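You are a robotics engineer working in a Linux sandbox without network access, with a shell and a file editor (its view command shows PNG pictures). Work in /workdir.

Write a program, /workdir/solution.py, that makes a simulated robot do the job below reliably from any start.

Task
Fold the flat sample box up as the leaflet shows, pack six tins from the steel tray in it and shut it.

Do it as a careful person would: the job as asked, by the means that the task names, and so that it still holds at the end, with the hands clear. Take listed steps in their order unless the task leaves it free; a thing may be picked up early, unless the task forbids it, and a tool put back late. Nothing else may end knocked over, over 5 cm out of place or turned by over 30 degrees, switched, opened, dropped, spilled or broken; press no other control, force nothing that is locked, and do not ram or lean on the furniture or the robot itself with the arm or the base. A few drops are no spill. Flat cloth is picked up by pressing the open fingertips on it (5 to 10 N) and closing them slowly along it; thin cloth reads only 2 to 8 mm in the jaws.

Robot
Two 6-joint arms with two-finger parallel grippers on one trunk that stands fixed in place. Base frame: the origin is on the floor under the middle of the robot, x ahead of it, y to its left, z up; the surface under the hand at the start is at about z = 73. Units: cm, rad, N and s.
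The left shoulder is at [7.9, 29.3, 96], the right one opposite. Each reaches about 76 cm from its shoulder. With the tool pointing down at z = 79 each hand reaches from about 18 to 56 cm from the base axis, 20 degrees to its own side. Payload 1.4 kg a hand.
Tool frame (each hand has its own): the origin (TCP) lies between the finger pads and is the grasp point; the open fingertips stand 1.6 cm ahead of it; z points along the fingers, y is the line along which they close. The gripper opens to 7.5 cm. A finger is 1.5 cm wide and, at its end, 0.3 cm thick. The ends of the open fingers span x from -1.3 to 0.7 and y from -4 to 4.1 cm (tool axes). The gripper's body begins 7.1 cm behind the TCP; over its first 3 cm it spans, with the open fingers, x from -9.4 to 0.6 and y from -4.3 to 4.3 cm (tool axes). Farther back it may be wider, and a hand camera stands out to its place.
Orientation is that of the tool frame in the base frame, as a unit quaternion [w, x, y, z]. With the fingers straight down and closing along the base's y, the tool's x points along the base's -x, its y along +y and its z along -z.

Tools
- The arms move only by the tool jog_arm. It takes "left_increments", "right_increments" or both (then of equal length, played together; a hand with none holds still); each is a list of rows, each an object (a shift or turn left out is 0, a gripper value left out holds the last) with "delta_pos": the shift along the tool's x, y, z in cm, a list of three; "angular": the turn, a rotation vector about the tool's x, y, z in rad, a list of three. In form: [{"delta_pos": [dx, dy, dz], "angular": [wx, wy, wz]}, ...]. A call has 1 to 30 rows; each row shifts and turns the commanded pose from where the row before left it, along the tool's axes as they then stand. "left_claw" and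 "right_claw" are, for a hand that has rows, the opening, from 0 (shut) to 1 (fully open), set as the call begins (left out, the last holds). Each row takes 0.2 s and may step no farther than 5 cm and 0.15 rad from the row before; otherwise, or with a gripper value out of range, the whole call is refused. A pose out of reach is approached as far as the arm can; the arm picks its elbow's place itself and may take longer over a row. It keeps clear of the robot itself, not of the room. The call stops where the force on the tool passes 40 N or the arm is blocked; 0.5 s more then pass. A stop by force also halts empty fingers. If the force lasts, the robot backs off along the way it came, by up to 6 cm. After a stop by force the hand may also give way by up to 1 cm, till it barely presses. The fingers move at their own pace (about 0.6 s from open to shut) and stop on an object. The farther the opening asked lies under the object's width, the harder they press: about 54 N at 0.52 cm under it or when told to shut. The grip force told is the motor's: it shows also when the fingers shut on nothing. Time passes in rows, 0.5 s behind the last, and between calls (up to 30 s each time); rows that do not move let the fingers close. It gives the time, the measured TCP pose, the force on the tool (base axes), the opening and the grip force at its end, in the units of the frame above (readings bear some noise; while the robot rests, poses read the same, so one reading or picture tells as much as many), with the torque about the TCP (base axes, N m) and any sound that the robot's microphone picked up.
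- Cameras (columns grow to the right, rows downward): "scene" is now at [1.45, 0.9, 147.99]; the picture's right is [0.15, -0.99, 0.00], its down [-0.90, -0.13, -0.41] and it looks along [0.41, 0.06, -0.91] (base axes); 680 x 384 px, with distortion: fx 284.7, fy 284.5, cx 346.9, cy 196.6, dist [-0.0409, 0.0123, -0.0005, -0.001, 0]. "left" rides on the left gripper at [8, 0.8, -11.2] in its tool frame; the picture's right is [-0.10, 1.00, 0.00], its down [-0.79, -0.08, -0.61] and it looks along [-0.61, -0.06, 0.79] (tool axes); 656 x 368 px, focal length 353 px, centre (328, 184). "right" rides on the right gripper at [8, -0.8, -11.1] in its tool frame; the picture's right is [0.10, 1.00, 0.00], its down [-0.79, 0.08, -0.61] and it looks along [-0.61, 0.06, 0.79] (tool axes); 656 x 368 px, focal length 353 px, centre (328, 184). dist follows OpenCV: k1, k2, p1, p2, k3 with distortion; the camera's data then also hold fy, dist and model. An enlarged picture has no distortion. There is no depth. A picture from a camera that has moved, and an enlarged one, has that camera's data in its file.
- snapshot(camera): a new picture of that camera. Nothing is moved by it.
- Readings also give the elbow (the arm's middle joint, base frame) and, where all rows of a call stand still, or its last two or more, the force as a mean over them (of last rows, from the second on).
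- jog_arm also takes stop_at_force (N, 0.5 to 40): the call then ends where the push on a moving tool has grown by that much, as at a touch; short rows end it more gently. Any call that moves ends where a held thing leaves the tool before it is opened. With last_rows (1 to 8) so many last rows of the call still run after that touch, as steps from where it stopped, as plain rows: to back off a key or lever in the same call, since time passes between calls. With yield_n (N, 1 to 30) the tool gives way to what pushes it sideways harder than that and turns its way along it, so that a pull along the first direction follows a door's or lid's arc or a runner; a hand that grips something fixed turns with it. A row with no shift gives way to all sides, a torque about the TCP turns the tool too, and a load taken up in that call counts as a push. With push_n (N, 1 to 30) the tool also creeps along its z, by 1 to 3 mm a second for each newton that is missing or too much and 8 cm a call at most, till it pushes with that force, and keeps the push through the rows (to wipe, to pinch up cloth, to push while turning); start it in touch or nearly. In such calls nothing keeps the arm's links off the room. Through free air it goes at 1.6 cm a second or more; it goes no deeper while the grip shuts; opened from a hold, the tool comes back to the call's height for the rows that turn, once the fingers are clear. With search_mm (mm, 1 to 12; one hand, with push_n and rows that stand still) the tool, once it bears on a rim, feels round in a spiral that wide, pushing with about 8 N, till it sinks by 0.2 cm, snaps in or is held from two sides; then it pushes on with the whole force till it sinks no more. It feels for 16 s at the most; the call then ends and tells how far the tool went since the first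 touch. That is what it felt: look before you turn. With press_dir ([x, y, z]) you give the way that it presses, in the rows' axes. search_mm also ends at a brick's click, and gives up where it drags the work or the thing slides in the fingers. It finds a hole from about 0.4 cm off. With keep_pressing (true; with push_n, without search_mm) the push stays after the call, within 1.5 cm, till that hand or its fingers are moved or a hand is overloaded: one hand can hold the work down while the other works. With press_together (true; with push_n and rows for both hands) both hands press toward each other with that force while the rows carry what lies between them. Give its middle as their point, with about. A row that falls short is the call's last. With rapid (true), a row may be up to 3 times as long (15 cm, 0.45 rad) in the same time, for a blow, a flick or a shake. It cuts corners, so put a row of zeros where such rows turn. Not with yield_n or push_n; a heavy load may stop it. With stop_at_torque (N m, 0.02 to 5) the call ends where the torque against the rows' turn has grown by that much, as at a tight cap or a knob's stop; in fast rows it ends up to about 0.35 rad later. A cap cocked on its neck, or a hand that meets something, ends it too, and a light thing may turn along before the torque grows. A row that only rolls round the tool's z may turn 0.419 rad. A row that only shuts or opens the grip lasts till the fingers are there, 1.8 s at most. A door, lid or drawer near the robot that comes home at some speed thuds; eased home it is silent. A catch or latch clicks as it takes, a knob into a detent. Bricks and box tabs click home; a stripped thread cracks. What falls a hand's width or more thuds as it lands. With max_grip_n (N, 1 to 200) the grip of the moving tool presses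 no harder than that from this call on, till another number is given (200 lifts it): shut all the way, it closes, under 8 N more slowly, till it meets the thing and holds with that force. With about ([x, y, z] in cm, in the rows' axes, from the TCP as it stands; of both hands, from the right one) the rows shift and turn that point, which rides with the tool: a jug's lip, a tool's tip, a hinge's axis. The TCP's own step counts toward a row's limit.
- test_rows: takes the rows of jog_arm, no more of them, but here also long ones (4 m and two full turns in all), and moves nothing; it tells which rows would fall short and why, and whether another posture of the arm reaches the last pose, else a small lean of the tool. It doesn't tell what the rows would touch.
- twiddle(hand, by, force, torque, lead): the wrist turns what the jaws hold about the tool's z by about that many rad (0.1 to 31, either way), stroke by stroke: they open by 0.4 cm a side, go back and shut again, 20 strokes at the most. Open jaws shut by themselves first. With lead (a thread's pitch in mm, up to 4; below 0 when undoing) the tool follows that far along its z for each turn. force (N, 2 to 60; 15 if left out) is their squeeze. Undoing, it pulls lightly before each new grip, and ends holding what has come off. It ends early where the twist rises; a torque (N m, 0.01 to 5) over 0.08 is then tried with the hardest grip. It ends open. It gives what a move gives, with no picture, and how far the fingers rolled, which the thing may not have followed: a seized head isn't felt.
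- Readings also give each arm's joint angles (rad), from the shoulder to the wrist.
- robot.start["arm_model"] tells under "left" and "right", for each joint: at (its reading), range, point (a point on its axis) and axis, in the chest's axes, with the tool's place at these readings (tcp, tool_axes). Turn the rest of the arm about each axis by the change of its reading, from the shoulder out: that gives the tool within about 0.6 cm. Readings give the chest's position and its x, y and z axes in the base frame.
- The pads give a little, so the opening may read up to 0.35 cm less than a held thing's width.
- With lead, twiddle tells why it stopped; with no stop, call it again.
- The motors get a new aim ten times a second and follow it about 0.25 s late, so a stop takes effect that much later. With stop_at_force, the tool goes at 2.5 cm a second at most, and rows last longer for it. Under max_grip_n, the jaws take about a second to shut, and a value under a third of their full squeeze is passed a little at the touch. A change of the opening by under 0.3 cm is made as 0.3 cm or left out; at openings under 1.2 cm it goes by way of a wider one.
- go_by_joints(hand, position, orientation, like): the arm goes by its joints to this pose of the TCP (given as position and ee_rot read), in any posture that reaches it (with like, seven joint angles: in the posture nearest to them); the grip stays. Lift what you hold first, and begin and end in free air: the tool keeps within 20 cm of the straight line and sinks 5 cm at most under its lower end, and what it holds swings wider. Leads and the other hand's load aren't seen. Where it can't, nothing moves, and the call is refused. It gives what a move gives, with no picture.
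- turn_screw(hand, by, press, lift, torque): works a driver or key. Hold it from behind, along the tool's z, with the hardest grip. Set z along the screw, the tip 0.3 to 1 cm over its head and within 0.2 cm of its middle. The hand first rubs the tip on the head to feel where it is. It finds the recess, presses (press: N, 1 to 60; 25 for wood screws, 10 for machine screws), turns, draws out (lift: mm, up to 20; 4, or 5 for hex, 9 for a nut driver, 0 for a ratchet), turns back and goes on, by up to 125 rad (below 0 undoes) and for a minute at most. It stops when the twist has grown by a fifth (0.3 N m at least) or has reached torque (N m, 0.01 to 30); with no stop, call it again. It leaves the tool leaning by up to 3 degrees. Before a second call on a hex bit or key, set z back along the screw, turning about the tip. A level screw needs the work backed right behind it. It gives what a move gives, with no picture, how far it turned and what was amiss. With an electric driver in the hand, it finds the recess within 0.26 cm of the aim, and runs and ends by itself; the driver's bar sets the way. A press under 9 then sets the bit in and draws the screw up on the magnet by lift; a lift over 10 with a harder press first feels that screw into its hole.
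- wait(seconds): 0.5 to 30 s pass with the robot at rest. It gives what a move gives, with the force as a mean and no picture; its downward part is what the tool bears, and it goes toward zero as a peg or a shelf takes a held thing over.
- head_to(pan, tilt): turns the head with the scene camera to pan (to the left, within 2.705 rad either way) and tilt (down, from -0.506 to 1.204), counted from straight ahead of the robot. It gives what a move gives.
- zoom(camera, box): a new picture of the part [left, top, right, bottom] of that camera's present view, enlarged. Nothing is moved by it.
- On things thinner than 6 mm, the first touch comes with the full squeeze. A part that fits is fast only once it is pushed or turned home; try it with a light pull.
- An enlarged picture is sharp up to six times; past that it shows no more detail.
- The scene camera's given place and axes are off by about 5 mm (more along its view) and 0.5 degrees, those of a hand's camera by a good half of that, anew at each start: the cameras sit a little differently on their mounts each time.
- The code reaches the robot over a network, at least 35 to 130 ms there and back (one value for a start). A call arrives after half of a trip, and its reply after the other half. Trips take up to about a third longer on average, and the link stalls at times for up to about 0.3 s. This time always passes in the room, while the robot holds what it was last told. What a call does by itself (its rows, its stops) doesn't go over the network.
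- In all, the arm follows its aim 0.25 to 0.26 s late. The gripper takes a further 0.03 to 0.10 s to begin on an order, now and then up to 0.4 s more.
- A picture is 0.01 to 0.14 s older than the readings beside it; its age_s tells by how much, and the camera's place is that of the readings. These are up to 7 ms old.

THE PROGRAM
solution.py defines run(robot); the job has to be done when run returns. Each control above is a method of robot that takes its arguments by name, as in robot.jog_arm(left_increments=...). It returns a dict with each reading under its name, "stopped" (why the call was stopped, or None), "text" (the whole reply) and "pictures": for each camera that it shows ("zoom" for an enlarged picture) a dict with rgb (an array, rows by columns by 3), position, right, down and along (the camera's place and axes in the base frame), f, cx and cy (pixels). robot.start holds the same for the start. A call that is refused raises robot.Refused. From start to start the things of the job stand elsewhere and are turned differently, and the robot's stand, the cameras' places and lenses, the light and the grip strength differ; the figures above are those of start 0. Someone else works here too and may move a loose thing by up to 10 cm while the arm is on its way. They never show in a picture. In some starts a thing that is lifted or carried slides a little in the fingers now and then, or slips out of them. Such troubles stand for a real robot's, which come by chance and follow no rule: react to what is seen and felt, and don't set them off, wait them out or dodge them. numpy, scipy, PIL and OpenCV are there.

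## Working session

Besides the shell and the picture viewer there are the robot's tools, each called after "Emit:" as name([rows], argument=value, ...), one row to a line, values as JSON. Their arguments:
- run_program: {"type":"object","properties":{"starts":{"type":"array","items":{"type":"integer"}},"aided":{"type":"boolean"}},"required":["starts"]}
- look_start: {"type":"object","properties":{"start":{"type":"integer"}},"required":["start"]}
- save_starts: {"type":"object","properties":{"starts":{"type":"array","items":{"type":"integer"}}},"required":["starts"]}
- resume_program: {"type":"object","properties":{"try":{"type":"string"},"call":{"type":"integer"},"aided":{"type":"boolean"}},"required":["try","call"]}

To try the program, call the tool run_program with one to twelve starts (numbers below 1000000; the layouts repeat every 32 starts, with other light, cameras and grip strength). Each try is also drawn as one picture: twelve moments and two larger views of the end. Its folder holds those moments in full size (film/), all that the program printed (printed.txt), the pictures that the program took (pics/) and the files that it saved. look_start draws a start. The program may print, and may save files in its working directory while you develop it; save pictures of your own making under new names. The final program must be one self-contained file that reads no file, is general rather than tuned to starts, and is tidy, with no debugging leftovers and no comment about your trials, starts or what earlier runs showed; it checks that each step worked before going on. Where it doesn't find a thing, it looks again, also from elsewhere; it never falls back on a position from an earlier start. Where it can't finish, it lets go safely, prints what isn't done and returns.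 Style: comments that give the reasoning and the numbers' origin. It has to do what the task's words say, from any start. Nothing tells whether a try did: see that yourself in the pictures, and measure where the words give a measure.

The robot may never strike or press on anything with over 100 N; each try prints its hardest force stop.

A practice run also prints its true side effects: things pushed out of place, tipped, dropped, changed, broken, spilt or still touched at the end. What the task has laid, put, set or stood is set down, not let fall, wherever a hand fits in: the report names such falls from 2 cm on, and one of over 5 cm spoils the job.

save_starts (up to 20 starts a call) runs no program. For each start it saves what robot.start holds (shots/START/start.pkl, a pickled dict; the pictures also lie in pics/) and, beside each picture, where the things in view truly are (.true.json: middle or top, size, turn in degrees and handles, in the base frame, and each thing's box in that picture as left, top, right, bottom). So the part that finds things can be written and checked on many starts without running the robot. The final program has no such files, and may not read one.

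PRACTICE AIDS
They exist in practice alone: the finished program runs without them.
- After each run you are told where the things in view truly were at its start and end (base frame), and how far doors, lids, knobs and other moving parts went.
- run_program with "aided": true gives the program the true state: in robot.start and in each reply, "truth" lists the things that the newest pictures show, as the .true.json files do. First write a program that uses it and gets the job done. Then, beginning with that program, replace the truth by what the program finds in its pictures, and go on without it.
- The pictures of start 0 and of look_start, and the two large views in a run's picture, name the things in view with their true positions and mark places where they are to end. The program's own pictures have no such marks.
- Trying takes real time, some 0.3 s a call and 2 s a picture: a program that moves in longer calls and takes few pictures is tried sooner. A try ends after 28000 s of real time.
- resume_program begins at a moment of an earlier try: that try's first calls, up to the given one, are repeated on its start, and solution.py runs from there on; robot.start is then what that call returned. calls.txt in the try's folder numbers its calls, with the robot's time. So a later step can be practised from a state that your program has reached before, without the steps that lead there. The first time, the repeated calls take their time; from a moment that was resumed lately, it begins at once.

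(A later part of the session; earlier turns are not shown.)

```bash
cd /workdir; sed -n 1,370p dev/src/h_skills.py
```

```text
# ---------------------------------------------------------------- ways of handling card
YIELD, SET = 15.0, 0.6  # a crease keeps this share of what it was bent beyond so many degrees
STANDING = 45  # a side at a greater angle can be taken by its faces
FLAT = 12  # a panel lifted by fewer degrees has its edge within a centimetre of the table
STEEP = 42  # from this angle on its edge slides up a pad that pushes it


def rest_after(angle):
    return SET * max(angle - YIELD, 0)


def points_on(*panels):
    """Places for a fingertip on flat panels, 1.5 cm or more from their edges."""
    grid = np.mgrid[-7.5:8:2.5, -29.8:18:2.5].reshape(2, -1).T
    points = np.vstack([grid[NET[name].outside(grid) < -1.5] for name in panels])
    return np.column_stack([points, np.full(len(points), CARD)])


SIDES = ("near", "far")
# The panels that are folded in the jaws: the length from crease to edge, the
# farthest that they are bent, and the places along the crease, the best first.
PINCHED = {"near": (4.97, 138, (0, 2.5, -2.5)), "far": (4.97, 138, (0, 2.5, -2.5)), "rim": (5.34, 98, (-2.7,)),
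           "near wing": (4.14, 172, (-21.3, -19.5, -23)), "far wing": (4.14, 172, (-21.3, -19.5, -23)), "flap": (4.2, 93, (0, 3, -3))}
DOUBLE_WALL = ("front", "rim", "inner", "near front ear", "far front ear")
WALL_HEIGHT = 5.3
WALL_TOP = np.array([[u, 7.3, WALL_HEIGHT] for u in (0, 3, -3, 6, -6)])  # places for a fingertip on it, once it is locked
# The back wall's and the lid's angles once the wings have entered; the wings' roots then hold the back wall against its ears.
SHUTTING = [(87, 65), (86, 70), (86, 75), (86, 80), (86, 84), (87, 93)]
SQUARE = dict.fromkeys(("near", "far", "near front ear", "far front ear"), 89)
# Rolling the inner wall down: the front wall's angle and the bend at its top. The wall stands after the first three.
ROLL = [(58, 62), (72, 70), (86, 62), (88, 80), (88, 100), (88, 120), (89, 140), (89, 158)]
SQUEEZED = np.array([0, 7.3, 2.0])  # where the fingertips shut on the double wall
TUCK_V = 6.2  # the inner wall's face is at 6.8


def front_shape(front, bend, gripped=False):
    """The creases' angles for a bend at the front wall's top, which has two.

    Pinched, the weaker crease takes nearly all; a grip that clamps the inner one leaves it to the outer.
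    """
    rim = max(bend - 14, 0.6 * bend) if gripped else min(0.88 * bend, 45 + 0.22 * bend)
    return {"front": front, "rim": rim, "inner": bend - rim}


def jaw_turn(out, lean, flip, skew):
    """Tool axes with the jaws closing across a crease; a positive lean points the fingers outward."""
    z = np.sin(rad(lean)) * out - np.cos(rad(lean)) * Z
    y = flip * (np.cos(rad(lean)) * out + np.sin(rad(lean)) * Z)
    return np.column_stack([np.cross(y, z), y, z]) @ rot(Y * rad(skew))


def pinch_states(rest, length, top):
    """One fold of a panel in the jaws: the anchor's distance from the crease, and two lists of (lean, opening, angle).

    The inner fingertip is pressed on the parent panel, the outer pad takes the
    panel's edge. First the hand leans, which lifts a low edge as it sticks to the
    pad. Then shutting lays a steep panel against the pad, and from there the
    outer fingertip can roll it down toward the anchor.
    """
    reach, height = length * np.cos(rad(rest)), length * np.sin(rad(rest))
    back = min(OPEN - reach - (0.4 if rest < FLAT else 0.6), length + 0.9)
    first = -2.3 if rest < FLAT else 2.0  # a flat edge needs the outer tip down on the table
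    leaning = [(first, back + reach, rest)]
    if rest < STEEP:
        for lean in np.linspace(first, 42 if FLAT <= rest < 28 else 30, 5)[1:]:
            slope = np.arcsin(min((height + 0.1 + back * np.sin(rad(lean))) / length, 0.9))
            leaning.append((lean, back * np.cos(rad(lean)) + length * np.cos(slope), lean + deg(slope)))
            if leaning[-1][2] > top:
                break
        if rest < 28 or top < lean + 90:
            return back, leaning, []
    else:
        # The jaws are quicker than the arm, so they never shut while the hand leans: that would ram the outer tip down.
        lean = np.clip(top - 90, first, 40 if back > 4.3 else 30)
        leaning += [(first + share * (lean - first), back + 0.5, 86 + 0.6 * share * lean) for share in (0.4, 0.7, 1)]
    shutting = [(lean, back * np.cos(rad(lean)) + CARD / 2, lean + 90)]
    if back > 4.3 and top > lean + 94:
        top = min(top, deg(np.arccos(max((0.1 - back) / length, -1))))
        for angle in np.linspace(lean + 90, top, 2 + int((top - lean - 90) / 14))[1:]:
            across, up = rolled_tip(back, lean, angle)
            shutting.append((deg(np.arctan2(up, across)), np.hypot(up, across), angle))
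    return back, leaning, shutting


def rolled_tip(back, lean, angle):
    """Where the outer fingertip is, seen from the anchor, when it has rolled the panel on from lying on the leaning pad."""
    lever = back * np.sin(rad(lean))
    return (back + lever * np.cos(rad(angle)) + CARD / 2 * np.sin(rad(angle)),
            lever * np.sin(rad(angle)) - CARD / 2 * (1 + np.cos(rad(angle))))


class Pinch:
    """The plan of one such fold."""

    def __init__(self, name, back, leaning, shutting, hand, along, flip, skew):
        self.name, self.back, self.leaning, self.shutting = name, back, leaning, shutting
        self.last_lean, _, self.top = (leaning + shutting)[-1]
        self.hand, self.along, self.flip, self.skew = hand, along, flip, skew

    def anchor(self, box):
        panel = NET[self.name]
        return apply(box, panel.pivot + self.along * np.abs(panel.axis) - self.back * panel.outward + CARD / 2 * Z)

    def pose(self, box, lean, opening, lift=0.0):
        turn = jaw_turn(box[:3, :3] @ NET[self.name].outward, lean, self.flip, self.skew)
        corner = 0.05 - 0.65 * np.sign(self.skew)
        return frame(turn, self.anchor(box) + lift * Z - turn @ [corner, -self.flip * opening / 2, TIP])


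class Push:
    """The plan of a push: the tool's poses and the push's directions in the box frame."""

    def __init__(self, merit, hand, poses, stages, normals):
        self.merit, self.hand, self.poses, self.stages, self.normals = merit, hand, poses, stages, normals


class Hands(Eyes):
    def choose(self, hand, poses, stages, cost, batch=250):
        """The best candidate by its cost and its room to spare: (merit, index), or None."""
        q, room = self.room.reach(hand, poses)
        cost = cost + 0.15 * np.abs(q[:, 0] - self.world.joints[hand]).max(1)
        order = [k for k in np.argsort(cost) if room[k].min() > 0.05]
        best = None
        for first in range(0, len(order), batch):
            some = np.array(order[first:first + batch])
            if best and best[0] > 1 - cost[some[0]] - 0.3:
                break
            spare = self.room.spare(hand, poses[some], stages)
            merit = np.where(spare > 0, np.minimum(spare, 1) - cost[some], -np.inf)
            if np.isfinite(merit.max()):
                best = max(best or (-np.inf,), (merit.max(), some[merit.argmax()]))
        return best

    def angle(self, *names):
        return sum(self.world.angles()[name] for name in names)

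    def folded(self, box, **changes):
        return panel_frames({**self.world.angles(), **changes}, box)

    def plan_pinch(self, box, name, rest):
        """The best way to fold a panel on from the angle at which it rests."""
        length, top, places = PINCHED[name]
        pair = ("rim", "inner") if name == "rim" else (name,)
        back, leaning, shutting = pinch_states(rest, length, top)
        touched = ("table", NET[name].parent, *(other for other in NET if CARRIED[name][list(NET).index(other)]))
        keys = [(leaning[0][0], OPEN, rest, lift) for lift in (length + 1.5, 0)] + [(*state, 0) for state in (leaning + shutting)[-max(3, len(shutting) + 1):]]
        # Leaning back from the front wall's top, a finger only just fits between the front ears, and may brush them.
        stages = [Stage(opening, self.folded(box, **{part: angle / len(pair) for part in pair}),
                        touched + (DOUBLE_WALL if name == "rim" and lean > 5 else ())) for lean, opening, angle, _ in keys]
        best = None
        for hand in HANDS:
            plans = [Pinch(name, back, leaning, shutting, hand, along * flip if name == "rim" else along, flip, skew)
                     for along in places for flip in (1, -1) for skew in (0, 12, -12, 25, -25)]
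            plans = [plan for plan in plans if plan.anchor(box)[0] > self.room.edge + 1.5]
            if plans:
                poses = np.array([[plan.pose(box, lean, opening, lift) for lean, opening, _, lift in keys] for plan in plans])
                cost = np.array([abs(plan.skew) / (12 if rest < FLAT else 30) + 0.03 * abs(plan.along - places[0]) for plan in plans])
                found = self.choose(hand, poses, stages, cost)
                if found and (best is None or found[0] > best[0]):
                    best = found[0], plans[found[1]]

    def pinch(self, plan, relief):
        """Carry out a fold in the jaws, pressing by so many newtons less than usual."""
        hand, (first, width, rest), length = plan.hand, plan.leaning[0], PINCHED[plan.name][0]
        claw, press = hand + "_claw", plan.name in SIDES and plan.top > 130
        hover = length * np.sin(rad(rest)) + 1.5
        self.unhold(OTHER[hand])
        self.approach(hand, plan.pose(np.eye(4), first, OPEN, hover), OPEN)
        box = self.world.box()
        anchor, start = plan.anchor(box), plan.pose(box, first, OPEN)
        # The anchor holds by friction, about half of its load; a flat edge needs the most squeeze.
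        force, squeeze = (26 if plan.name == "flap" else 22, 16) if rest < FLAT else (25, 9) if rest < STEEP else (22, 12)
        self.move(hand, [shifted(start, hover * Z), shifted(start, 0.6 * Z)], speed=7)
        inward = -box[:3, :3] @ NET[plan.name].outward
        # As the jaws first meet the edge, the load's reading leaps by up to 15 N; that must stay under the robot's stop at 40.
        light = (force if rest < FLAT else 20) - relief
        found = self.bear_down(hand, start, anchor, light, (inward, 2.0) if rest < FLAT else None) @ inverse(start)

        def pressing(lean, opening, load, beside=0.0):
            return self.command(hand, found @ plan.pose(box, lean, opening), -load * Z, anchor - beside * inward)

        def bear(states, load, opening, grip, beside=0.0):
            """Go through leans and openings. The softness of the joints is only roughly known, so a load felt too high is cut."""
            nonlocal relief
            self.play({hand: [pressing(*state[:2], load - relief, beside) for state in states]}, 7, **{claw: opening / OPEN}, max_grip_n=grip)
            relief += np.clip(self.force(hand)[2] - max(load, 26), 0, 3)

        # The first touch passes the limit of force for a moment, so the opening is limited too, or the anchor would slide.
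        narrowest = max(plan.back + 0.5, plan.leaning[-1][1] - 2.5)
        if rest < STEEP:
            for opening in (OPEN - 0.42, width - (0.9 if rest < FLAT else 0.45)):
                bear([(first, width - 0.2)] * 2, light + relief, opening, squeeze if rest < FLAT else 5)
        else:
            bear([(first, narrowest)] * 2, force, narrowest, squeeze)
        for states in (plan.leaning[1:],) if rest < STEEP else (plan.leaning[1:3], plan.leaning[3:]):
            bear(states, force, narrowest, squeeze)
        for lean, opening, angle in plan.shutting:
            bear([(lean, opening)] * 2, 24 if angle < 135 else 28, opening - 0.12, 20, 0.5)
        # From 138 degrees a side's ears wedge on the card; the outer tip alone presses it on to about 150.
        for angle, tilt, load in ((150, 20, 20), (158, 12, 24), (166, 4, 26)) if press else ():
            across, up = rolled_tip(plan.back, 40, angle)
            pose, goal = found @ plan.pose(box, tilt, opening), apply(found, anchor - across * inward + up * Z)
            pose = shifted(pose, goal - apply(pose, [0, plan.flip * opening / 2, TIP]))
            self.play({hand: [self.command(hand, pose, load * (0.15 * inward - Z), goal)] * 2}, 5)
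            if self.force(hand)[2] > 30:
                break
        # The jaws ease off before the anchor lets go, or the springing panel would drag the card along.
        # They are quicker than the arm, so opening under the full load, or all the way at once, would ram the lower tip down.
        lean, eased = 30 if press else plan.last_lean, min(self.world.opening[hand] + 1.2, OPEN)
        if press or self.force(hand)[2] > 22:
            self.play({hand: [pressing(lean, self.world.opening[hand], 12 if press else 16)]}, 10)
        self.play({hand: [pressing(lean - 4, eased, 8)]}, 25, **{claw: eased / OPEN})
        self.play({hand: [pressing(min(lean, 20), OPEN, 5), pressing(4, OPEN, 4), pressing(4, OPEN, 0),
                          self.command(hand, plan.pose(box, 4, OPEN, length + 1.5))]}, 14, **{claw: 1.0})

    def plan_hold(self, box, hand, points, stages, touched=(), moves=()):
        """At which of these points (box frame) this hand can press, near the floor's middle and clear of the other hand's work."""
        away = np.linalg.norm(points[:, :2] * [2, 1], axis=1)
        points = apply(box, points)
        points, away = (a[points[:, 0] > self.room.edge + 2.5] for a in (points, away))
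        turns = leanings((0, 15, 30, 42), 12, 8)
        tips = finger_edges(0)
        heights = turns[:, 2] @ tips.T
        bearing = heights < heights.min(1, keepdims=True) + 0.02
        lowest = bearing @ tips / bearing.sum(1, keepdims=True)
        turns, lowest = turns[lowest[:, 2] > 1.5], lowest[lowest[:, 2] > 1.5]
        down = frames_of(turns, points[:, None] - np.einsum("cij,cj->ci", turns, lowest)).reshape(-1, 4, 4)
        cost = np.arccos(-down[:, 2, 2].clip(-1, 1)) + 0.04 * np.repeat(away, len(turns))
        poses = np.repeat(down[:, None], len(stages) + 1, 1)
        poses[:, 0, 2, 3] += 3
        poses[:, len(stages) + 1 - len(moves):, :3, 3] += np.reshape(moves, (-1, 3)) @ box[:3, :3].T
        lying = [name for name in NET if all(stage.frames[name][2, 2] > 0.999 for stage in stages)]
        found = self.choose(hand, poses, [Stage(0, stage.frames, ("table", "tin", *lying, *touched), stage.other) for stage in stages[:1] + stages], cost)
        return found and (found[0], inverse(box) @ down[found[1]])

    def hold(self, hand, place, force):
        """Press the card on the table with shut fingers, at a pose given in the box frame, unless they do so already."""
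        if hand in self.held and np.less(gap_between(self.held[hand], self.world.box() @ place), (1.2, 0.1)).all():
            return
        self.unhold(OTHER[hand])
        self.approach(hand, shifted(place, 3 * Z), 0)
        pose = self.world.box() @ place
        self.move(hand, shifted(pose, 0.5 * Z), speed=7)
        self.held[hand] = self.bear_down(hand, pose, apply(pose, TIP * Z), force)

    def following(self, box, name, point, shapes, turns, openings, sides=(1, -1), touched=(), care=0.03):
        """Fingertips come down beside a panel and follow its outer face through some shapes.

        Turns holds, for each candidate, the tool's orientation in each shape. Gives
        the candidates' poses, the stages, the pushes' directions, and a cost for
        meeting the panel with the finger's side rather than its tip.
        """
        frames = [self.folded(box, **shape) for shape in shapes]
        turns = np.broadcast_to(turns, (len(turns), len(shapes), 3, 3))
        poses, up = (np.stack(column, 1) for column in
                        zip(*(touching(turns[:, k], at[name], name, point, -1, openings[k], sides) for k, at in enumerate(frames))))
        normals = [at[name][:3, 2] for at in frames]
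        poses = np.concatenate([poses[:, :1], poses], 1)
        poses[:, :2, :3, 3] -= 1.2 * unit(normals[0] * [1, 1, 0])
        lowest = (poses[:, 1, 2, :3] @ finger_edges(openings[0]).T).min(1) + poses[:, 1, 2, 3] - TABLE_Z
        poses[:, :2, 2, 3] += np.maximum(0.35 - lowest, 0)[:, None] + [2, 0]
        poses[:, 0, :3, 3] -= 3.5 * poses[:, 0, :3, 2]
        cost = (care * up).sum(1) + np.maximum(0.35 - lowest, 0)
        stages = [Stage(opening, at, (name, *touched)) for opening, at in zip(openings, frames)]
        stages[0].touched += ("table",)
        return poses, [Stage(openings[0], frames[0]), *stages], [normals[0], *normals], cost

    def best_push(self, box, hand, poses, stages, normals, cost):
        found = self.choose(hand, poses, stages, cost)
        return found and Push(found[0], hand, inverse(box) @ poses[found[1]], stages, np.array(normals) @ box[:3, :3])

    def sweep(self, box, push):
        return np.array([arm_balls(push.hand, pose, arm_angles(push.hand, pose)[0], stage.opening)
                         for pose, stage in zip(box @ push.poses, push.stages)])

    def with_holder(self, box, pushes, points, touched=(), moves=()):
        """The best of these pushes for which the other hand can hold the card: (push, the holder's pose)."""
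        best, pushes = None, sorted(filter(None, pushes), key=lambda push: -push.merit)
        for push in (push for hand in HANDS for push in [push for push in pushes if push.hand == hand][:2]):
            sweep = self.sweep(box, push)
            still = len(sweep) - len(moves)
            stages = [Stage(0, push.stages[0].frames, other=sweep[:still]), *push.stages[still - 1:0:-2]]
            stages += [Stage(0, push.stages[k].frames, other=sweep[k - 1:k + 1]) for k in range(still, len(sweep))]
            found = self.plan_hold(box, OTHER[push.hand], points, stages, touched, moves)
            if found and (best is None or found[0] + push.merit > best[0]):
                best = found[0] + push.merit, (push, found[1])

    def gripping(self, box, name, way, points, shapes, opening, touched=()):
        """A hand comes from a direction (of the flat net), takes a panel by its faces and leads it through shapes.

        Points gives the grip's place for each of the hand's two ways round. The
        first shape is the present one, the last but one is passed on the way
        back, and in the last the jaws let go. Gives the best plan for each hand.
        """
        options = [(flip, skew) for flip in (1, -1) for skew in (0, 12, -12, 24, -24)]
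        grips = np.array([frame(axes(-way, flip * np.cross(Z, way)) @ rot(Y * rad(skew)), [*points[flip], CARD / 2])
                          for flip, skew in options])
        frames = [self.folded(box, **shape) for shape in shapes[:1] + shapes + shapes[-1:]]
        poses = np.stack([at[name] @ grips for at in frames], 1)
        poses[:, :2, :3, :3] = poses[:, 2:3, :3, :3]
        depth = ((NET[name].outline - points[1]) @ way[:2]).max()
        for k in (0, -1):
            poses[:, k, :3, 3] += (depth + 3.2) * frames[k][name][:3, :3] @ way
        stages = [Stage(width, at, (name, NET[name].parent, *touched))
                  for width, at in zip([opening] * 2 + [CARD] * (len(shapes) - 2) + [2.0] * 2, frames)]
        cost = np.array([abs(skew) / 30 + opening / 7 for _, skew in options])
        return [self.best_push(box, hand, poses, stages, [Z] * len(stages), cost) for hand in HANDS]

    def turn(self, plan, grip=30):
        hand = plan.hand
        self.approach(hand, plan.poses[0], plan.stages[0].opening)
        poses = self.world.box() @ plan.poses
        self.move(hand, poses[:2], speed=7)
        self.move(hand, [between(poses[1], poses[2], share) for share in (0.25, 0.5, 0.75, 1, 1)], opening=0, grip=grip)
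        if self.world.opening[hand] < 0.1:
            raise Trouble("the jaws have missed the card")
        self.move(hand, poses[3:-3], speed=8)
        self.steer({hand: poses[-4]})
        self.move(hand, poses[-3:-1], speed=10)
        self.set_jaws(hand, plan.stages[-1].opening, rows=2)
        self.move(hand, poses[-1], speed=10)

    def plan_ear(self, box, name, top):
        """One hand takes an ear from above and turns it about its crease, while the other holds the card.

        A folded side is soft: a mere push on an ear leans it in by 14 degrees, and the
        ear's corner then jams on the card below. The grip keeps the side as it stands.
        To spare the wrist's roll, the open jaws may come down turned ahead of the ear.
        """
        angles, side = self.world.angles(), NET[name].parent
        signs, after = np.sign(NET[name].outline[0]), rest_after(top) - 8
        # With the fingers' slanted edges toward the crease, the grip lies farther out on the ear.
        points = {flip: signs * (13.5, EAR_V + 3.6 + 0.9 * flip * signs.prod()) for flip in (1, -1)}
        plans = []
        for lead in (0, 18, 36):
            shapes = [{}] + [{side: min(angles[side], 84), name: angle} for angle in np.linspace(angles[name] + lead, top, 7)]
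            shapes += [{side: 86, name: (top + after) / 2}, {side: 86, name: after}]
            plans += self.gripping(box, name, signs[0] * X, points, shapes, 2.6 + lead / 18)
        return self.with_holder(box, plans, points_on("inner", "front", "lid", "back", "floor"))

    def plan_flatten(self, box, name):
        """Shut fingers push a back ear round till it lies on its side, which the locked front wall now holds.

        The rising back wall meets an ear's lower edge, and below 85 degrees it
        does so within the friction's cone. No grip turns an ear far enough for that.
        """
        signs, rest = np.sign(NET[name].outline[0]), self.world.angles()[name]
        shapes = [{}] + [{name: angle} for angle in (*np.linspace(rest + 15, 176, 5), 135, 95, 75)]
        shares = np.interp([rest] + [shape[name] for shape in shapes[1:]], (rest, 176), (0, 1))
        options = [(first, last, lean, flip, skew) for first, last in ((90, 180), (105, 165), (120, 150), (90, 135), (135, 180))
                   for lean in (20, 8) for flip in (1, -1) for skew in (0, 15, -15, 30, -30)]
        turns = np.array([[jaw_turn(box[:3, :3] @ rot(Z * rad(first + share * (last - first)) * signs.prod()) @ (-signs[0] * X), lean, flip, skew)
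                           for share in shares] for first, last, lean, flip, skew in options])
        poses, stages, normals, cost = self.following(box, name, signs * (13, 10.9), shapes, turns, [0] * len(shapes), touched=(NET[name].parent,))
        cost += np.array([abs(skew) / 70 + (90 - last + first) / 150 for first, last, _, _, skew in options])
        pushes = [self.best_push(box, hand, poses, stages, normals[:-3], cost) for hand in HANDS]
        return self.with_holder(box, pushes, WALL_TOP, DOUBLE_WALL)

    def plan_bend(self, box, top):
        """One hand takes the inner wall and bends it over, while the table bears the foot of the leaning front wall."""
        front, rest = self.angle("front"), self.angle("rim", "inner")
        low, after = min(front, 27), rest_after(top - YIELD)
        course = list(zip(np.linspace(front, low, 6), np.linspace(rest, top, 6))) + [(low + 10, (top + after) / 2), (44, after)]
        points = {flip: (-2 * flip, RIM_V - 0.1 + TIP) for flip in (1, -1)}
        plans = self.gripping(box, "inner", Y, points, [{}] + [front_shape(*step, gripped=True) for step in course], 3.0, DOUBLE_WALL)
        return max(filter(None, plans), key=lambda plan: plan.merit, default=None)
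```

```bash
cd /workdir; sed -n 371,700p dev/src/h_skills.py
```

```text
    def plan_scoop(self, box):
        """Shut fingers go under the inner wall's lifted edge and push the front wall upright by it.

        The front crease has the longest lever, so it yields while the others only spring by 30 degrees.
        """
        front, rest = self.angle("front"), self.angle("rim", "inner")
        rising = [(angle, rest + 27) for angle in np.linspace(front + 8, 88, 5)]
        shapes = [{}] + [front_shape(*step) for step in rising + [(66, rest + 12), (40, rest - 4)]]
        options = [(first, last, flip, skew) for first in (-35, -45) for last in (-25, -35, -45) for flip in (1, -1) for skew in (0, 12, -12, 22, -22)]
        turns = np.array([[jaw_turn(box[:3, 1], first + share * (last - first), flip, skew) for share in (0, 0, 0.25, 0.5, 0.75, 1, 1, 1)]
                          for first, last, flip, skew in options])
        poses, stages, normals, cost = self.following(box, "inner", (0, 16.7), shapes, turns, [0] * len(shapes), touched=("rim", "front"))
        cost += np.array([abs(skew) / 70 for *_, skew in options])
        # The edge is little over a centimetre up, so the tips go in along the table before they rise.
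        poses, stages = np.insert(poses, 2, frame(p=-1.5 * box[:3, 1]) @ poses[:, 1], 1), [*stages[:2], *stages[1:]]
        return self.with_holder(box, [self.best_push(box, hand, poses, stages, normals[:1] + normals[:-2], cost) for hand in HANDS], points_on("floor"))

    def plan_roll(self, box):
        """Open jaws go astride the front wall: the outer fingertip stands it up, then the inner one takes the inner wall down.

        The ears stand a little proud. They would stick to an inner wall that met them
        while the front wall still rose, and be dragged inward till they block the fold.
        """
        rest = self.angle("rim", "inner")
        shapes = [{}] + [front_shape(front, max(bend, rest + 3)) for front, bend in ROLL]
        for shape in shapes[-4:]:  # by then the wall's top has pressed the ears down
            shape.update(SQUARE)
        shares = np.interp([rest] + [shape["rim"] + shape["inner"] for shape in shapes[1:]], (70, 80, 120, 158), (1, 0.78, 0.47, 0))
        skews, done = (0, 12, -12, 22, -22, 29, -29), self.folded(box, **front_shape(90, 180), **SQUARE)
        pushes = []
        for first, last, flip in product((-45, -37), (0, -7), (1, -1)):
            leans = last + shares * (first - last)
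            openings = [self.span(shape, lean) for shape, lean in zip(shapes[2:], leans[2:])]
            openings = [openings[0] + 0.6] * 2 + openings
            turns = np.array([[jaw_turn(box[:3, 1], lean, flip, skew) for lean in leans] for skew in skews])
            poses, stages, normals, _ = self.following(box, "inner", (0, 16.7), shapes, turns, openings, (-flip,), DOUBLE_WALL)
            upright = turns[:, -1]
            shut = frames_of(upright, apply(box, SQUEEZED) - TIP * upright[..., 2])
            drawn = frames_of(upright, shut[:, :3, 3] - 5.5 * upright[..., 2])
            poses = np.concatenate([poses, shut[:, None], drawn[:, None]], 1)
            stages += [Stage(1, done, DOUBLE_WALL), Stage(OPEN, done, DOUBLE_WALL)]
            cost = (first + 45) / 30 + abs(last) / 25 + np.abs(skews) / 70
            pushes += [self.best_push(box, hand, poses, stages, normals, cost) for hand in HANDS]
        return self.with_holder(box, pushes, points_on("floor"))

    def span(self, shape, lean):
        """The opening at which the outer fingertip touches the front wall, while the inner one bears on the inner wall."""
        frames = self.folded(np.eye(4), **shape)
        across, normal = jaw_turn(Y, lean, 1, 0)[:, 1], frames["front"][:3, 2]
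        return (apply(frames["front"], WALL_V * Y) - apply(frames["inner"], [0, 16.7, -0.15])) @ normal / (across @ normal)

    def plan_squeeze(self, box):
        """Jaws come down astride the double wall, upright, and can rock till they point outward."""
        options = [(along, flip, skew) for along in (0, 2, -2) for flip in (1, -1) for skew in (0, 12, -12, 22, -22)]
        turns = np.array([[jaw_turn(box[:3, 1], lean, flip, skew) for lean in (0, 0, 14, 0)] for _, flip, skew in options])
        points = apply(box, [SQUEEZED + along * X for along, _, _ in options])
        poses = frames_of(turns, points[:, None] - (TIP + np.array([[5.5], [0], [0], [5.5]])) * turns[..., 2])
        stages = [Stage(opening, self.folded(box), DOUBLE_WALL) for opening in (4, 4, 2, OPEN)]
        cost = np.array([abs(along) / 10 + abs(skew) / 50 for along, _, skew in options])
        plans = [self.best_push(box, hand, poses, stages, [Z], cost) for hand in HANDS]
        return max(filter(None, plans), key=lambda plan: plan.merit, default=None)

    def tin_tops(self):
        """Places to hold the packed box while its back rises: a hand on the front wall would let it tip."""
        return np.array(self.room.packed) + TIN_HEIGHT / 2 * Z

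    def plan_lift(self, box):
        """One hand takes the lid by its flap and raises the back wall by it.

        The flap is sprung to stay about upright, since the arm can't follow it as it leans.
        """
        course = [(0, 0, 77), (10, 9, 58), (25, 11, 48), (45, 11, 42), (65, 11, 33), (80, 11, 27), (91, 11, 22), (66, 5, 36), (40, -1, 48)]
        shapes = [{}] + [dict(zip(("back", "lid", "flap"), step)) for step in course if step[0] > min(self.angle("back"), 30) - 8]
        plans = self.gripping(box, "flap", -Y, dict.fromkeys((1, -1), (0, -30.3)), shapes, 3.4)
        return self.with_holder(box, plans, self.tin_tops())

    def lid_pushes(self, box, place, course):
        """Shut fingers push the lid, at a place along and from its crease, through a course of the back wall's and the lid's angles."""
        shapes = [{}] + [{"back": back, "lid": lid} for back, lid in course]
        shares = np.interp([0] + [back + lid for back, lid in course], (100, 170), (0, 1))
        options = [(first, flip, skew) for first in (45, 52, 37) for flip in (1, -1) for skew in (0, 15, -15, 30, -30)]
        turns = np.array([[jaw_turn(box[:3, 1], first + share * (30 - first), flip, skew) for share in shares] for first, flip, skew in options])
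        poses, stages, normals, cost = self.following(box, "lid", (place[0], -RIM_V - place[1]), shapes, turns, [0] * len(shapes), touched=("flap",), care=0.01)
        cost += np.array([abs(skew) / 70 + abs(45 - first) / 30 for first, _, skew in options])
        return [self.best_push(box, hand, poses, stages, normals, cost) for hand in HANDS]

    def plan_close(self, box):
        """One hand pushes the lid shut; the other holds the front wall till the wings have entered, and then tucks the flap in."""
        angles = self.world.angles()
        course = [(angles["back"] + share * (89 - angles["back"]), max(lid, angles["lid"])) for share, lid in ((0.33, 5), (0.66, 11), (1, 17), (1, 35), (1, 50))]
        best = None
        for along in (-2.5, 0):
            for push in filter(None, self.lid_pushes(box, (along, 8.5), course + SHUTTING)):
                first = Push(push.merit, push.hand, push.poses[:-len(SHUTTING)], push.stages[:-len(SHUTTING)], None)
                held, tuck = self.with_holder(box, [first], WALL_TOP, DOUBLE_WALL), self.plan_tuck(box, push, along)
                if held and tuck and (best is None or push.merit + tuck.merit > best[0]):
                    best = push.merit + tuck.merit, (push, held[1], tuck)

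    def plan_tuck(self, box, push, middle):
        """The flat of an upright finger bends the flap in by its edge, and guides it down behind the front wall.

        Only the flap's spring and its rubbing on that wall keep the lid shut, so it is bent no farther than it must be.
        """
        def edge(back, lid, flap):
            return apply(self.folded(np.eye(4), back=back, lid=lid, flap=flap)["flap"], [0, FLAP_END, 0])

        flaps = np.arange(self.world.angles()["flap"], 120)
        tucked = [flaps[np.argmax([edge(*step, flap)[1] < TUCK_V for flap in flaps])] for step in SHUTTING]
        steps = [(0, flaps[0])] * 2 + [(0, flaps[0] + share * (tucked[0] - flaps[0])) for share in (0.3, 0.6, 0.8, 1)] + list(enumerate(tucked))[1:]
        points = np.array([edge(*SHUTTING[k], flap) for k, flap in steps])
        points[:2] = points[2] * [1, 0, 1] + np.outer(points[0, 1] + np.array([3.5, 1.0]), Y)
        points[:, 2] = np.maximum(points[:, 2], WALL_HEIGHT + 2.1)
        points[-2:] += [[0, 2.5, 0.5], [0, 4, 3]]
        options = [(along, lean, flip, skew) for along in (0, 2.5, -2.5, 5, -5) for lean in (-10, -17) for flip in (1, -1) for skew in (0, 15, -15, 30, -30)]
        poses = []
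        for along, lean, flip, skew in options:
            turn = jaw_turn(Y, lean, flip, skew)
            poses.append(box @ frames_of(turn, points + along * X - turn @ [0, -0.5 * flip, TIP - 1.5]))
        sweep = self.sweep(box, push)[-len(SHUTTING):]
        stages = [Stage(0, self.folded(box, back=SHUTTING[k][0], lid=SHUTTING[k][1], flap=flap), ("flap", "lid"), sweep[k]) for k, flap in steps]
        cost = np.array([abs(along - middle) / 10 + abs(lean + 10) / 25 + abs(skew) / 60 for along, lean, _, skew in options])
        return self.best_push(box, OTHER[push.hand], np.array(poses), stages, [-box[:3, 1]] * len(stages), cost)

    def lead(self, push, steps, most=27):
        """Take a push through some of its steps, pressing down with no more than so many newtons."""
        hand, box = push.hand, self.world.box()
        for k in steps:
            pose, normal = box @ push.poses[k], box[:3, :3] @ push.normals[k]
            for _ in range(2):
                self.steer({hand: pose}, **{hand + "_claw": push.stages[k].opening / OPEN}, max_grip_n=30)
                if self.force(hand)[2] > most:
                    raise Jam("the card has jammed")
                lag = (apply(pose, TIP * Z) - apply(self.world.tool(hand), TIP * Z)) @ normal
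                if lag < (0.35 if k == steps[-1] else 0.6):
                    break

    def push(self, push, last=None):
        """Run a push up to its last pose under load, or up to the one before last."""
        hand = push.hand
        self.approach(hand, push.poses[0], push.stages[0].opening)
        poses = self.world.box() @ push.poses
        self.move(hand, poses[:2], speed=7)
        self.lead(push, range(len(push.normals))[2:last])
        return poses

    def roll(self, push):
        """Roll the inner wall down, then shut the jaws on the double wall so that its tabs reach their slots."""
        hand = push.hand
        _, _, _, _, eased, *_, shut, drawn = self.push(push, 5)
        # The descending top may wedge the ears inward. Eased off, they spring back, but a little lower each time.
        for most in (11, 14, 18):
            with suppress(Jam):
                self.lead(push, range(5, len(push.normals)), most)
                break
            self.move(hand, eased, speed=7, opening=push.stages[4].opening)
        else:
            raise Jam("the ears block the inner wall")
        self.steer({hand: shut}, **{hand + "_claw": 2 / OPEN})
        self.move(hand, [shut] * 5, speed=5, opening=0, grip=200)
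        self.ratchet(hand, turn_about(apply(shut, TIP * Z), rad(-17) * self.world.box()[:3, 0]) @ shut, shut)
        self.unhold(OTHER[hand])  # the box now turns square to the pads
        self.set_jaws(hand, OPEN)  # wide, or a wall that springs open would cling between the fingers
        self.move(hand, drawn, speed=8)

    def ratchet(self, hand, back, ahead):
        """Rock the shut jaws on the double wall, which shears its inner half down, till both tabs have clicked.

        They rock back open, unless the wall is still too thick: then the tabs drag on the floor, and that lifts them.
        """
        for _ in range(3):
            if self.clicks >= 2:
                return
            self.move(hand, [self.here(hand)] * 2 + [back], speed=5, opening=2.4 if self.world.opening[hand] < 1.1 else 0, grip=200)
            self.move(hand, [back] * 4, speed=5, opening=0, grip=200)
            self.move(hand, [ahead] * 2, speed=4, push=-12 * Z)
            self.move(hand, ahead, speed=4)

    def squeeze(self, plan):
        """Work the tabs of a wall that is doubled already into their slots."""
        hand = plan.hand
        self.unhold(OTHER[hand])
        self.approach(hand, plan.poses[0], plan.stages[0].opening)
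        above, upright, leaning, drawn = self.world.box() @ plan.poses
        self.move(hand, [above, upright], speed=7)
        for _ in range(3):
            self.move(hand, [upright] * 5, speed=5, opening=0, grip=200)
            self.move(hand, [leaning] * 2, speed=4, push=-14 * Z)
            self.move(hand, [leaning] * 3 + [upright], speed=5, opening=2.6)
            if self.clicks >= 2:
                break
        self.set_jaws(hand, OPEN)
        self.move(hand, drawn, speed=8)

    def plan_press(self, box, points, touched):
        """A hand and its pose to press on one of these points (box frame)."""
        found = {hand: self.plan_hold(box, hand, points, [Stage(0, self.folded(box))], touched) for hand in HANDS}
        return max(((plan[0], hand, plan[1]) for hand, plan in found.items() if plan), key=lambda plan: plan[0], default=(0,))[1:]

    def press(self, hand, place, forces):
        self.hold(hand, place, forces[0])
        for force in forces[1:]:
            self.move(hand, [self.held[hand]] * 2, speed=4, push=-force * Z)
        self.unhold(hand)

    def close(self, push, tuck):
        """With the front wall held, push the lid over. The holder then lets go, and tucks the flap in as the lid comes down."""
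        hand, other, first = push.hand, tuck.hand, len(push.poses) - len(SHUTTING)
        self.push(push, first)
        held, box = self.held.pop(other), self.world.box()
        self.move(other, [shifted(held, box[:3, :3] @ way) for way in ([0, 0, 0], [0, 1, 1.2], [0, 6, 2])], speed=8)
        self.lead(push, [first])
        self.world = self.world.supposing({"back": 89, "lid": 59})  # the wings' roots hold it a little short
        self.travel(other, box @ tuck.poses[0])
        self.check(other)
        box = self.world.box()
        self.move(other, box @ tuck.poses[1], speed=6)
        self.lead(tuck, range(2, 6))
        for k in (1, 2, 3):
            self.steer({hand: box @ push.poses[first + k], other: box @ tuck.poses[5 + k]}, speed=5)
        self.steer({hand: box @ push.poses[first + 3]}, speed=5)
        self.move(other, box @ tuck.poses[-2:], speed=7)
        self.lead(push, [first + 4, first + 5])
        down = box @ push.poses[-1]
        self.move(hand, [down, shifted(down, 3 * Z)], speed=4)
        self.move(hand, shifted(down, 12 * Z - 5 * box[:3, 1]), speed=8)

    def plan_drag(self, box, goal):
        """Shut fingers press on the floor panel and draw the flat box along: it slides more easily on the table than under them."""
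        way, shares = (goal[:3, 3] - box[:3, 3]) @ box[:3, :3], (0.33, 0.66, 1)
        stages = [Stage(0, self.folded(between(box, goal, share))) for share in (0, *shares)]
        points = points_on("floor")
        points = points[np.minimum(apply(box, points), apply(goal, points))[:, 0] > self.room.edge + 3]
        found = {hand: self.plan_hold(box, hand, points, stages, moves=np.outer(shares, way)) for hand in HANDS if len(points)}
        return max(((plan[0], hand, plan[1]) for hand, plan in found.items() if plan), key=lambda plan: plan[0], default=(0,))[1:]

    def drag(self, hand, place, goal):
        self.hold(hand, place, 12)
        way = goal[:3, 3] - self.world.box()[:3, 3]
        steps = 1 + int(np.linalg.norm(way) / 4)
        for _ in range(steps):  # the push is kept by feel; the arm gives about a centimetre to 12 N
            self.held[hand] = shifted(self.held[hand], way / steps + np.clip((self.force(hand)[2] - 13) / 12, -0.3, 0.3) * Z)
            self.move(hand, self.held[hand], speed=6, push=4 * unit(way) - 12 * Z)

    def plan_slide(self, box, goal):
        """A hand takes a standing side by its faces and slides the box to the goal."""
        angles, frames, best = self.world.angles(), self.folded(np.eye(4)), None
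        course = [between(box, goal, share) for share in np.linspace(0, 1, 7)]
        for name in [name for name in SIDES if angles[name] > STANDING]:
            out = frames[name][:3, :3] @ NET[name].outward
            options = [(along, flip, skew) for along in (0, 3, -3) for flip in (1, -1) for skew in (0, 20, -20, 35, -35)]
            grips = np.array([frame(axes(-out, flip * Y) @ rot(Y * rad(skew)),
                                    apply(frames[name], NET[name].pivot + 3.6 * NET[name].outward + along * Y))
                              for along, flip, skew in options])
            drawn = frame(p=4.5 * out) @ grips
            poses = np.stack([box @ drawn, *(at @ grips for at in course), goal @ drawn], 1)
            stages = [Stage(3.5, self.folded(at), (name,)) for at in (box, *course, goal)]
            for hand in HANDS:
                found = self.choose(hand, poses, stages, np.array([abs(skew) / 50 + abs(along) / 20 for along, _, skew in options]))
                if found and (best is None or found[0] > best[0]):
                    best = found[0], (hand, (grips[found[1]], drawn[found[1]]))

    def slide(self, hand, places, goal):
        grip, drawn = places
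        self.unhold(OTHER[hand])
        self.approach(hand, drawn, 3.5)
        box = self.world.box()
        self.move(hand, [box @ drawn, box @ grip], speed=7)
        self.set_jaws(hand, 0, 25, rows=5)
        self.move(hand, [between(box, goal, share) @ grip for share in np.linspace(0, 1, 7)[1:]], speed=7)
        self.set_jaws(hand, 3.5)
        self.move(hand, goal @ drawn, speed=8)

    def shift_box(self, suits, count=150, settle=False):
        """Take the box to the first of so many places that suits. With settle it is left alone if it lies about as well already."""
        box, upright = self.world.box(), max(self.world.angles()[name] for name in SIDES) > STANDING
        plan, move = (self.plan_slide, self.slide) if upright else (self.plan_drag, self.drag)
        yaws = [deg(yaw_of(box)), *(np.arange(-15, 37, 7) if upright else ())]  # a drag can't turn it
        goals = (goal for goal in self.room.places(yaws) if self.room.margin(self.folded(goal)) > 1.2)
        least = min(self.room.margin(self.folded(box)), 0) - 0.3
        for goal in islice(goals, count):
            if np.less(gap_between(box, goal), (2.5, rad(7)) if settle else (1, rad(2))).all():
                if settle and suits(box):
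                    break
            elif all(self.room.margin(self.folded(between(box, goal, share))) > least for share in (0.2, 0.4, 0.6, 0.8)):
                way = suits(goal) and plan(box, goal)
                if way:
                    move(*way, goal)
                    self.world.put_box(goal, 1.5)
                    self.survey()
                    return True
        return False

    def let_go(self):
        """After a mishap: ease off, open the jaws and draw back along the fingers. Among the tins they open only a little."""
        for hand in sorted(set(HANDS) - set(self.carrying), key=lambda hand: hand in self.held):
            tool, opening = self.world.tool(hand), self.world.opening[hand]
            self.held.pop(hand, None)
            if gap_between(tool, PARKED[hand])[0] > 5:
                with suppress(Trouble):
                    self.move(hand, [tool] * 3, opening=0 if opening < 0.05 else opening + 1.6 if self.room.packed else OPEN)
                with suppress(Trouble):
                    self.draw_back(hand, tool)

    def arrange(self, planner):
        """A plan for a step. Where the box lies badly for it, it is first moved to a better place.

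        Failing that, the hands may pass closer to the card, which gives way if they brush it.
        """
        if self.room.margin(self.world.frames()) < -1:  # the work has drawn it too near the table's edge
            self.shift_box(planner, 40)
        try:
            for self.room.leniency, count in ((0, 40), (0, 40), (0.4, 40), (0.8, 150), (0.8, 0)):
                plan = planner(self.world.box())
                if plan:
                    return plan
                self.shift_box(planner, count)
        finally:
            self.room.leniency = 0
        raise Trouble("the hands can't reach the box for this")
```

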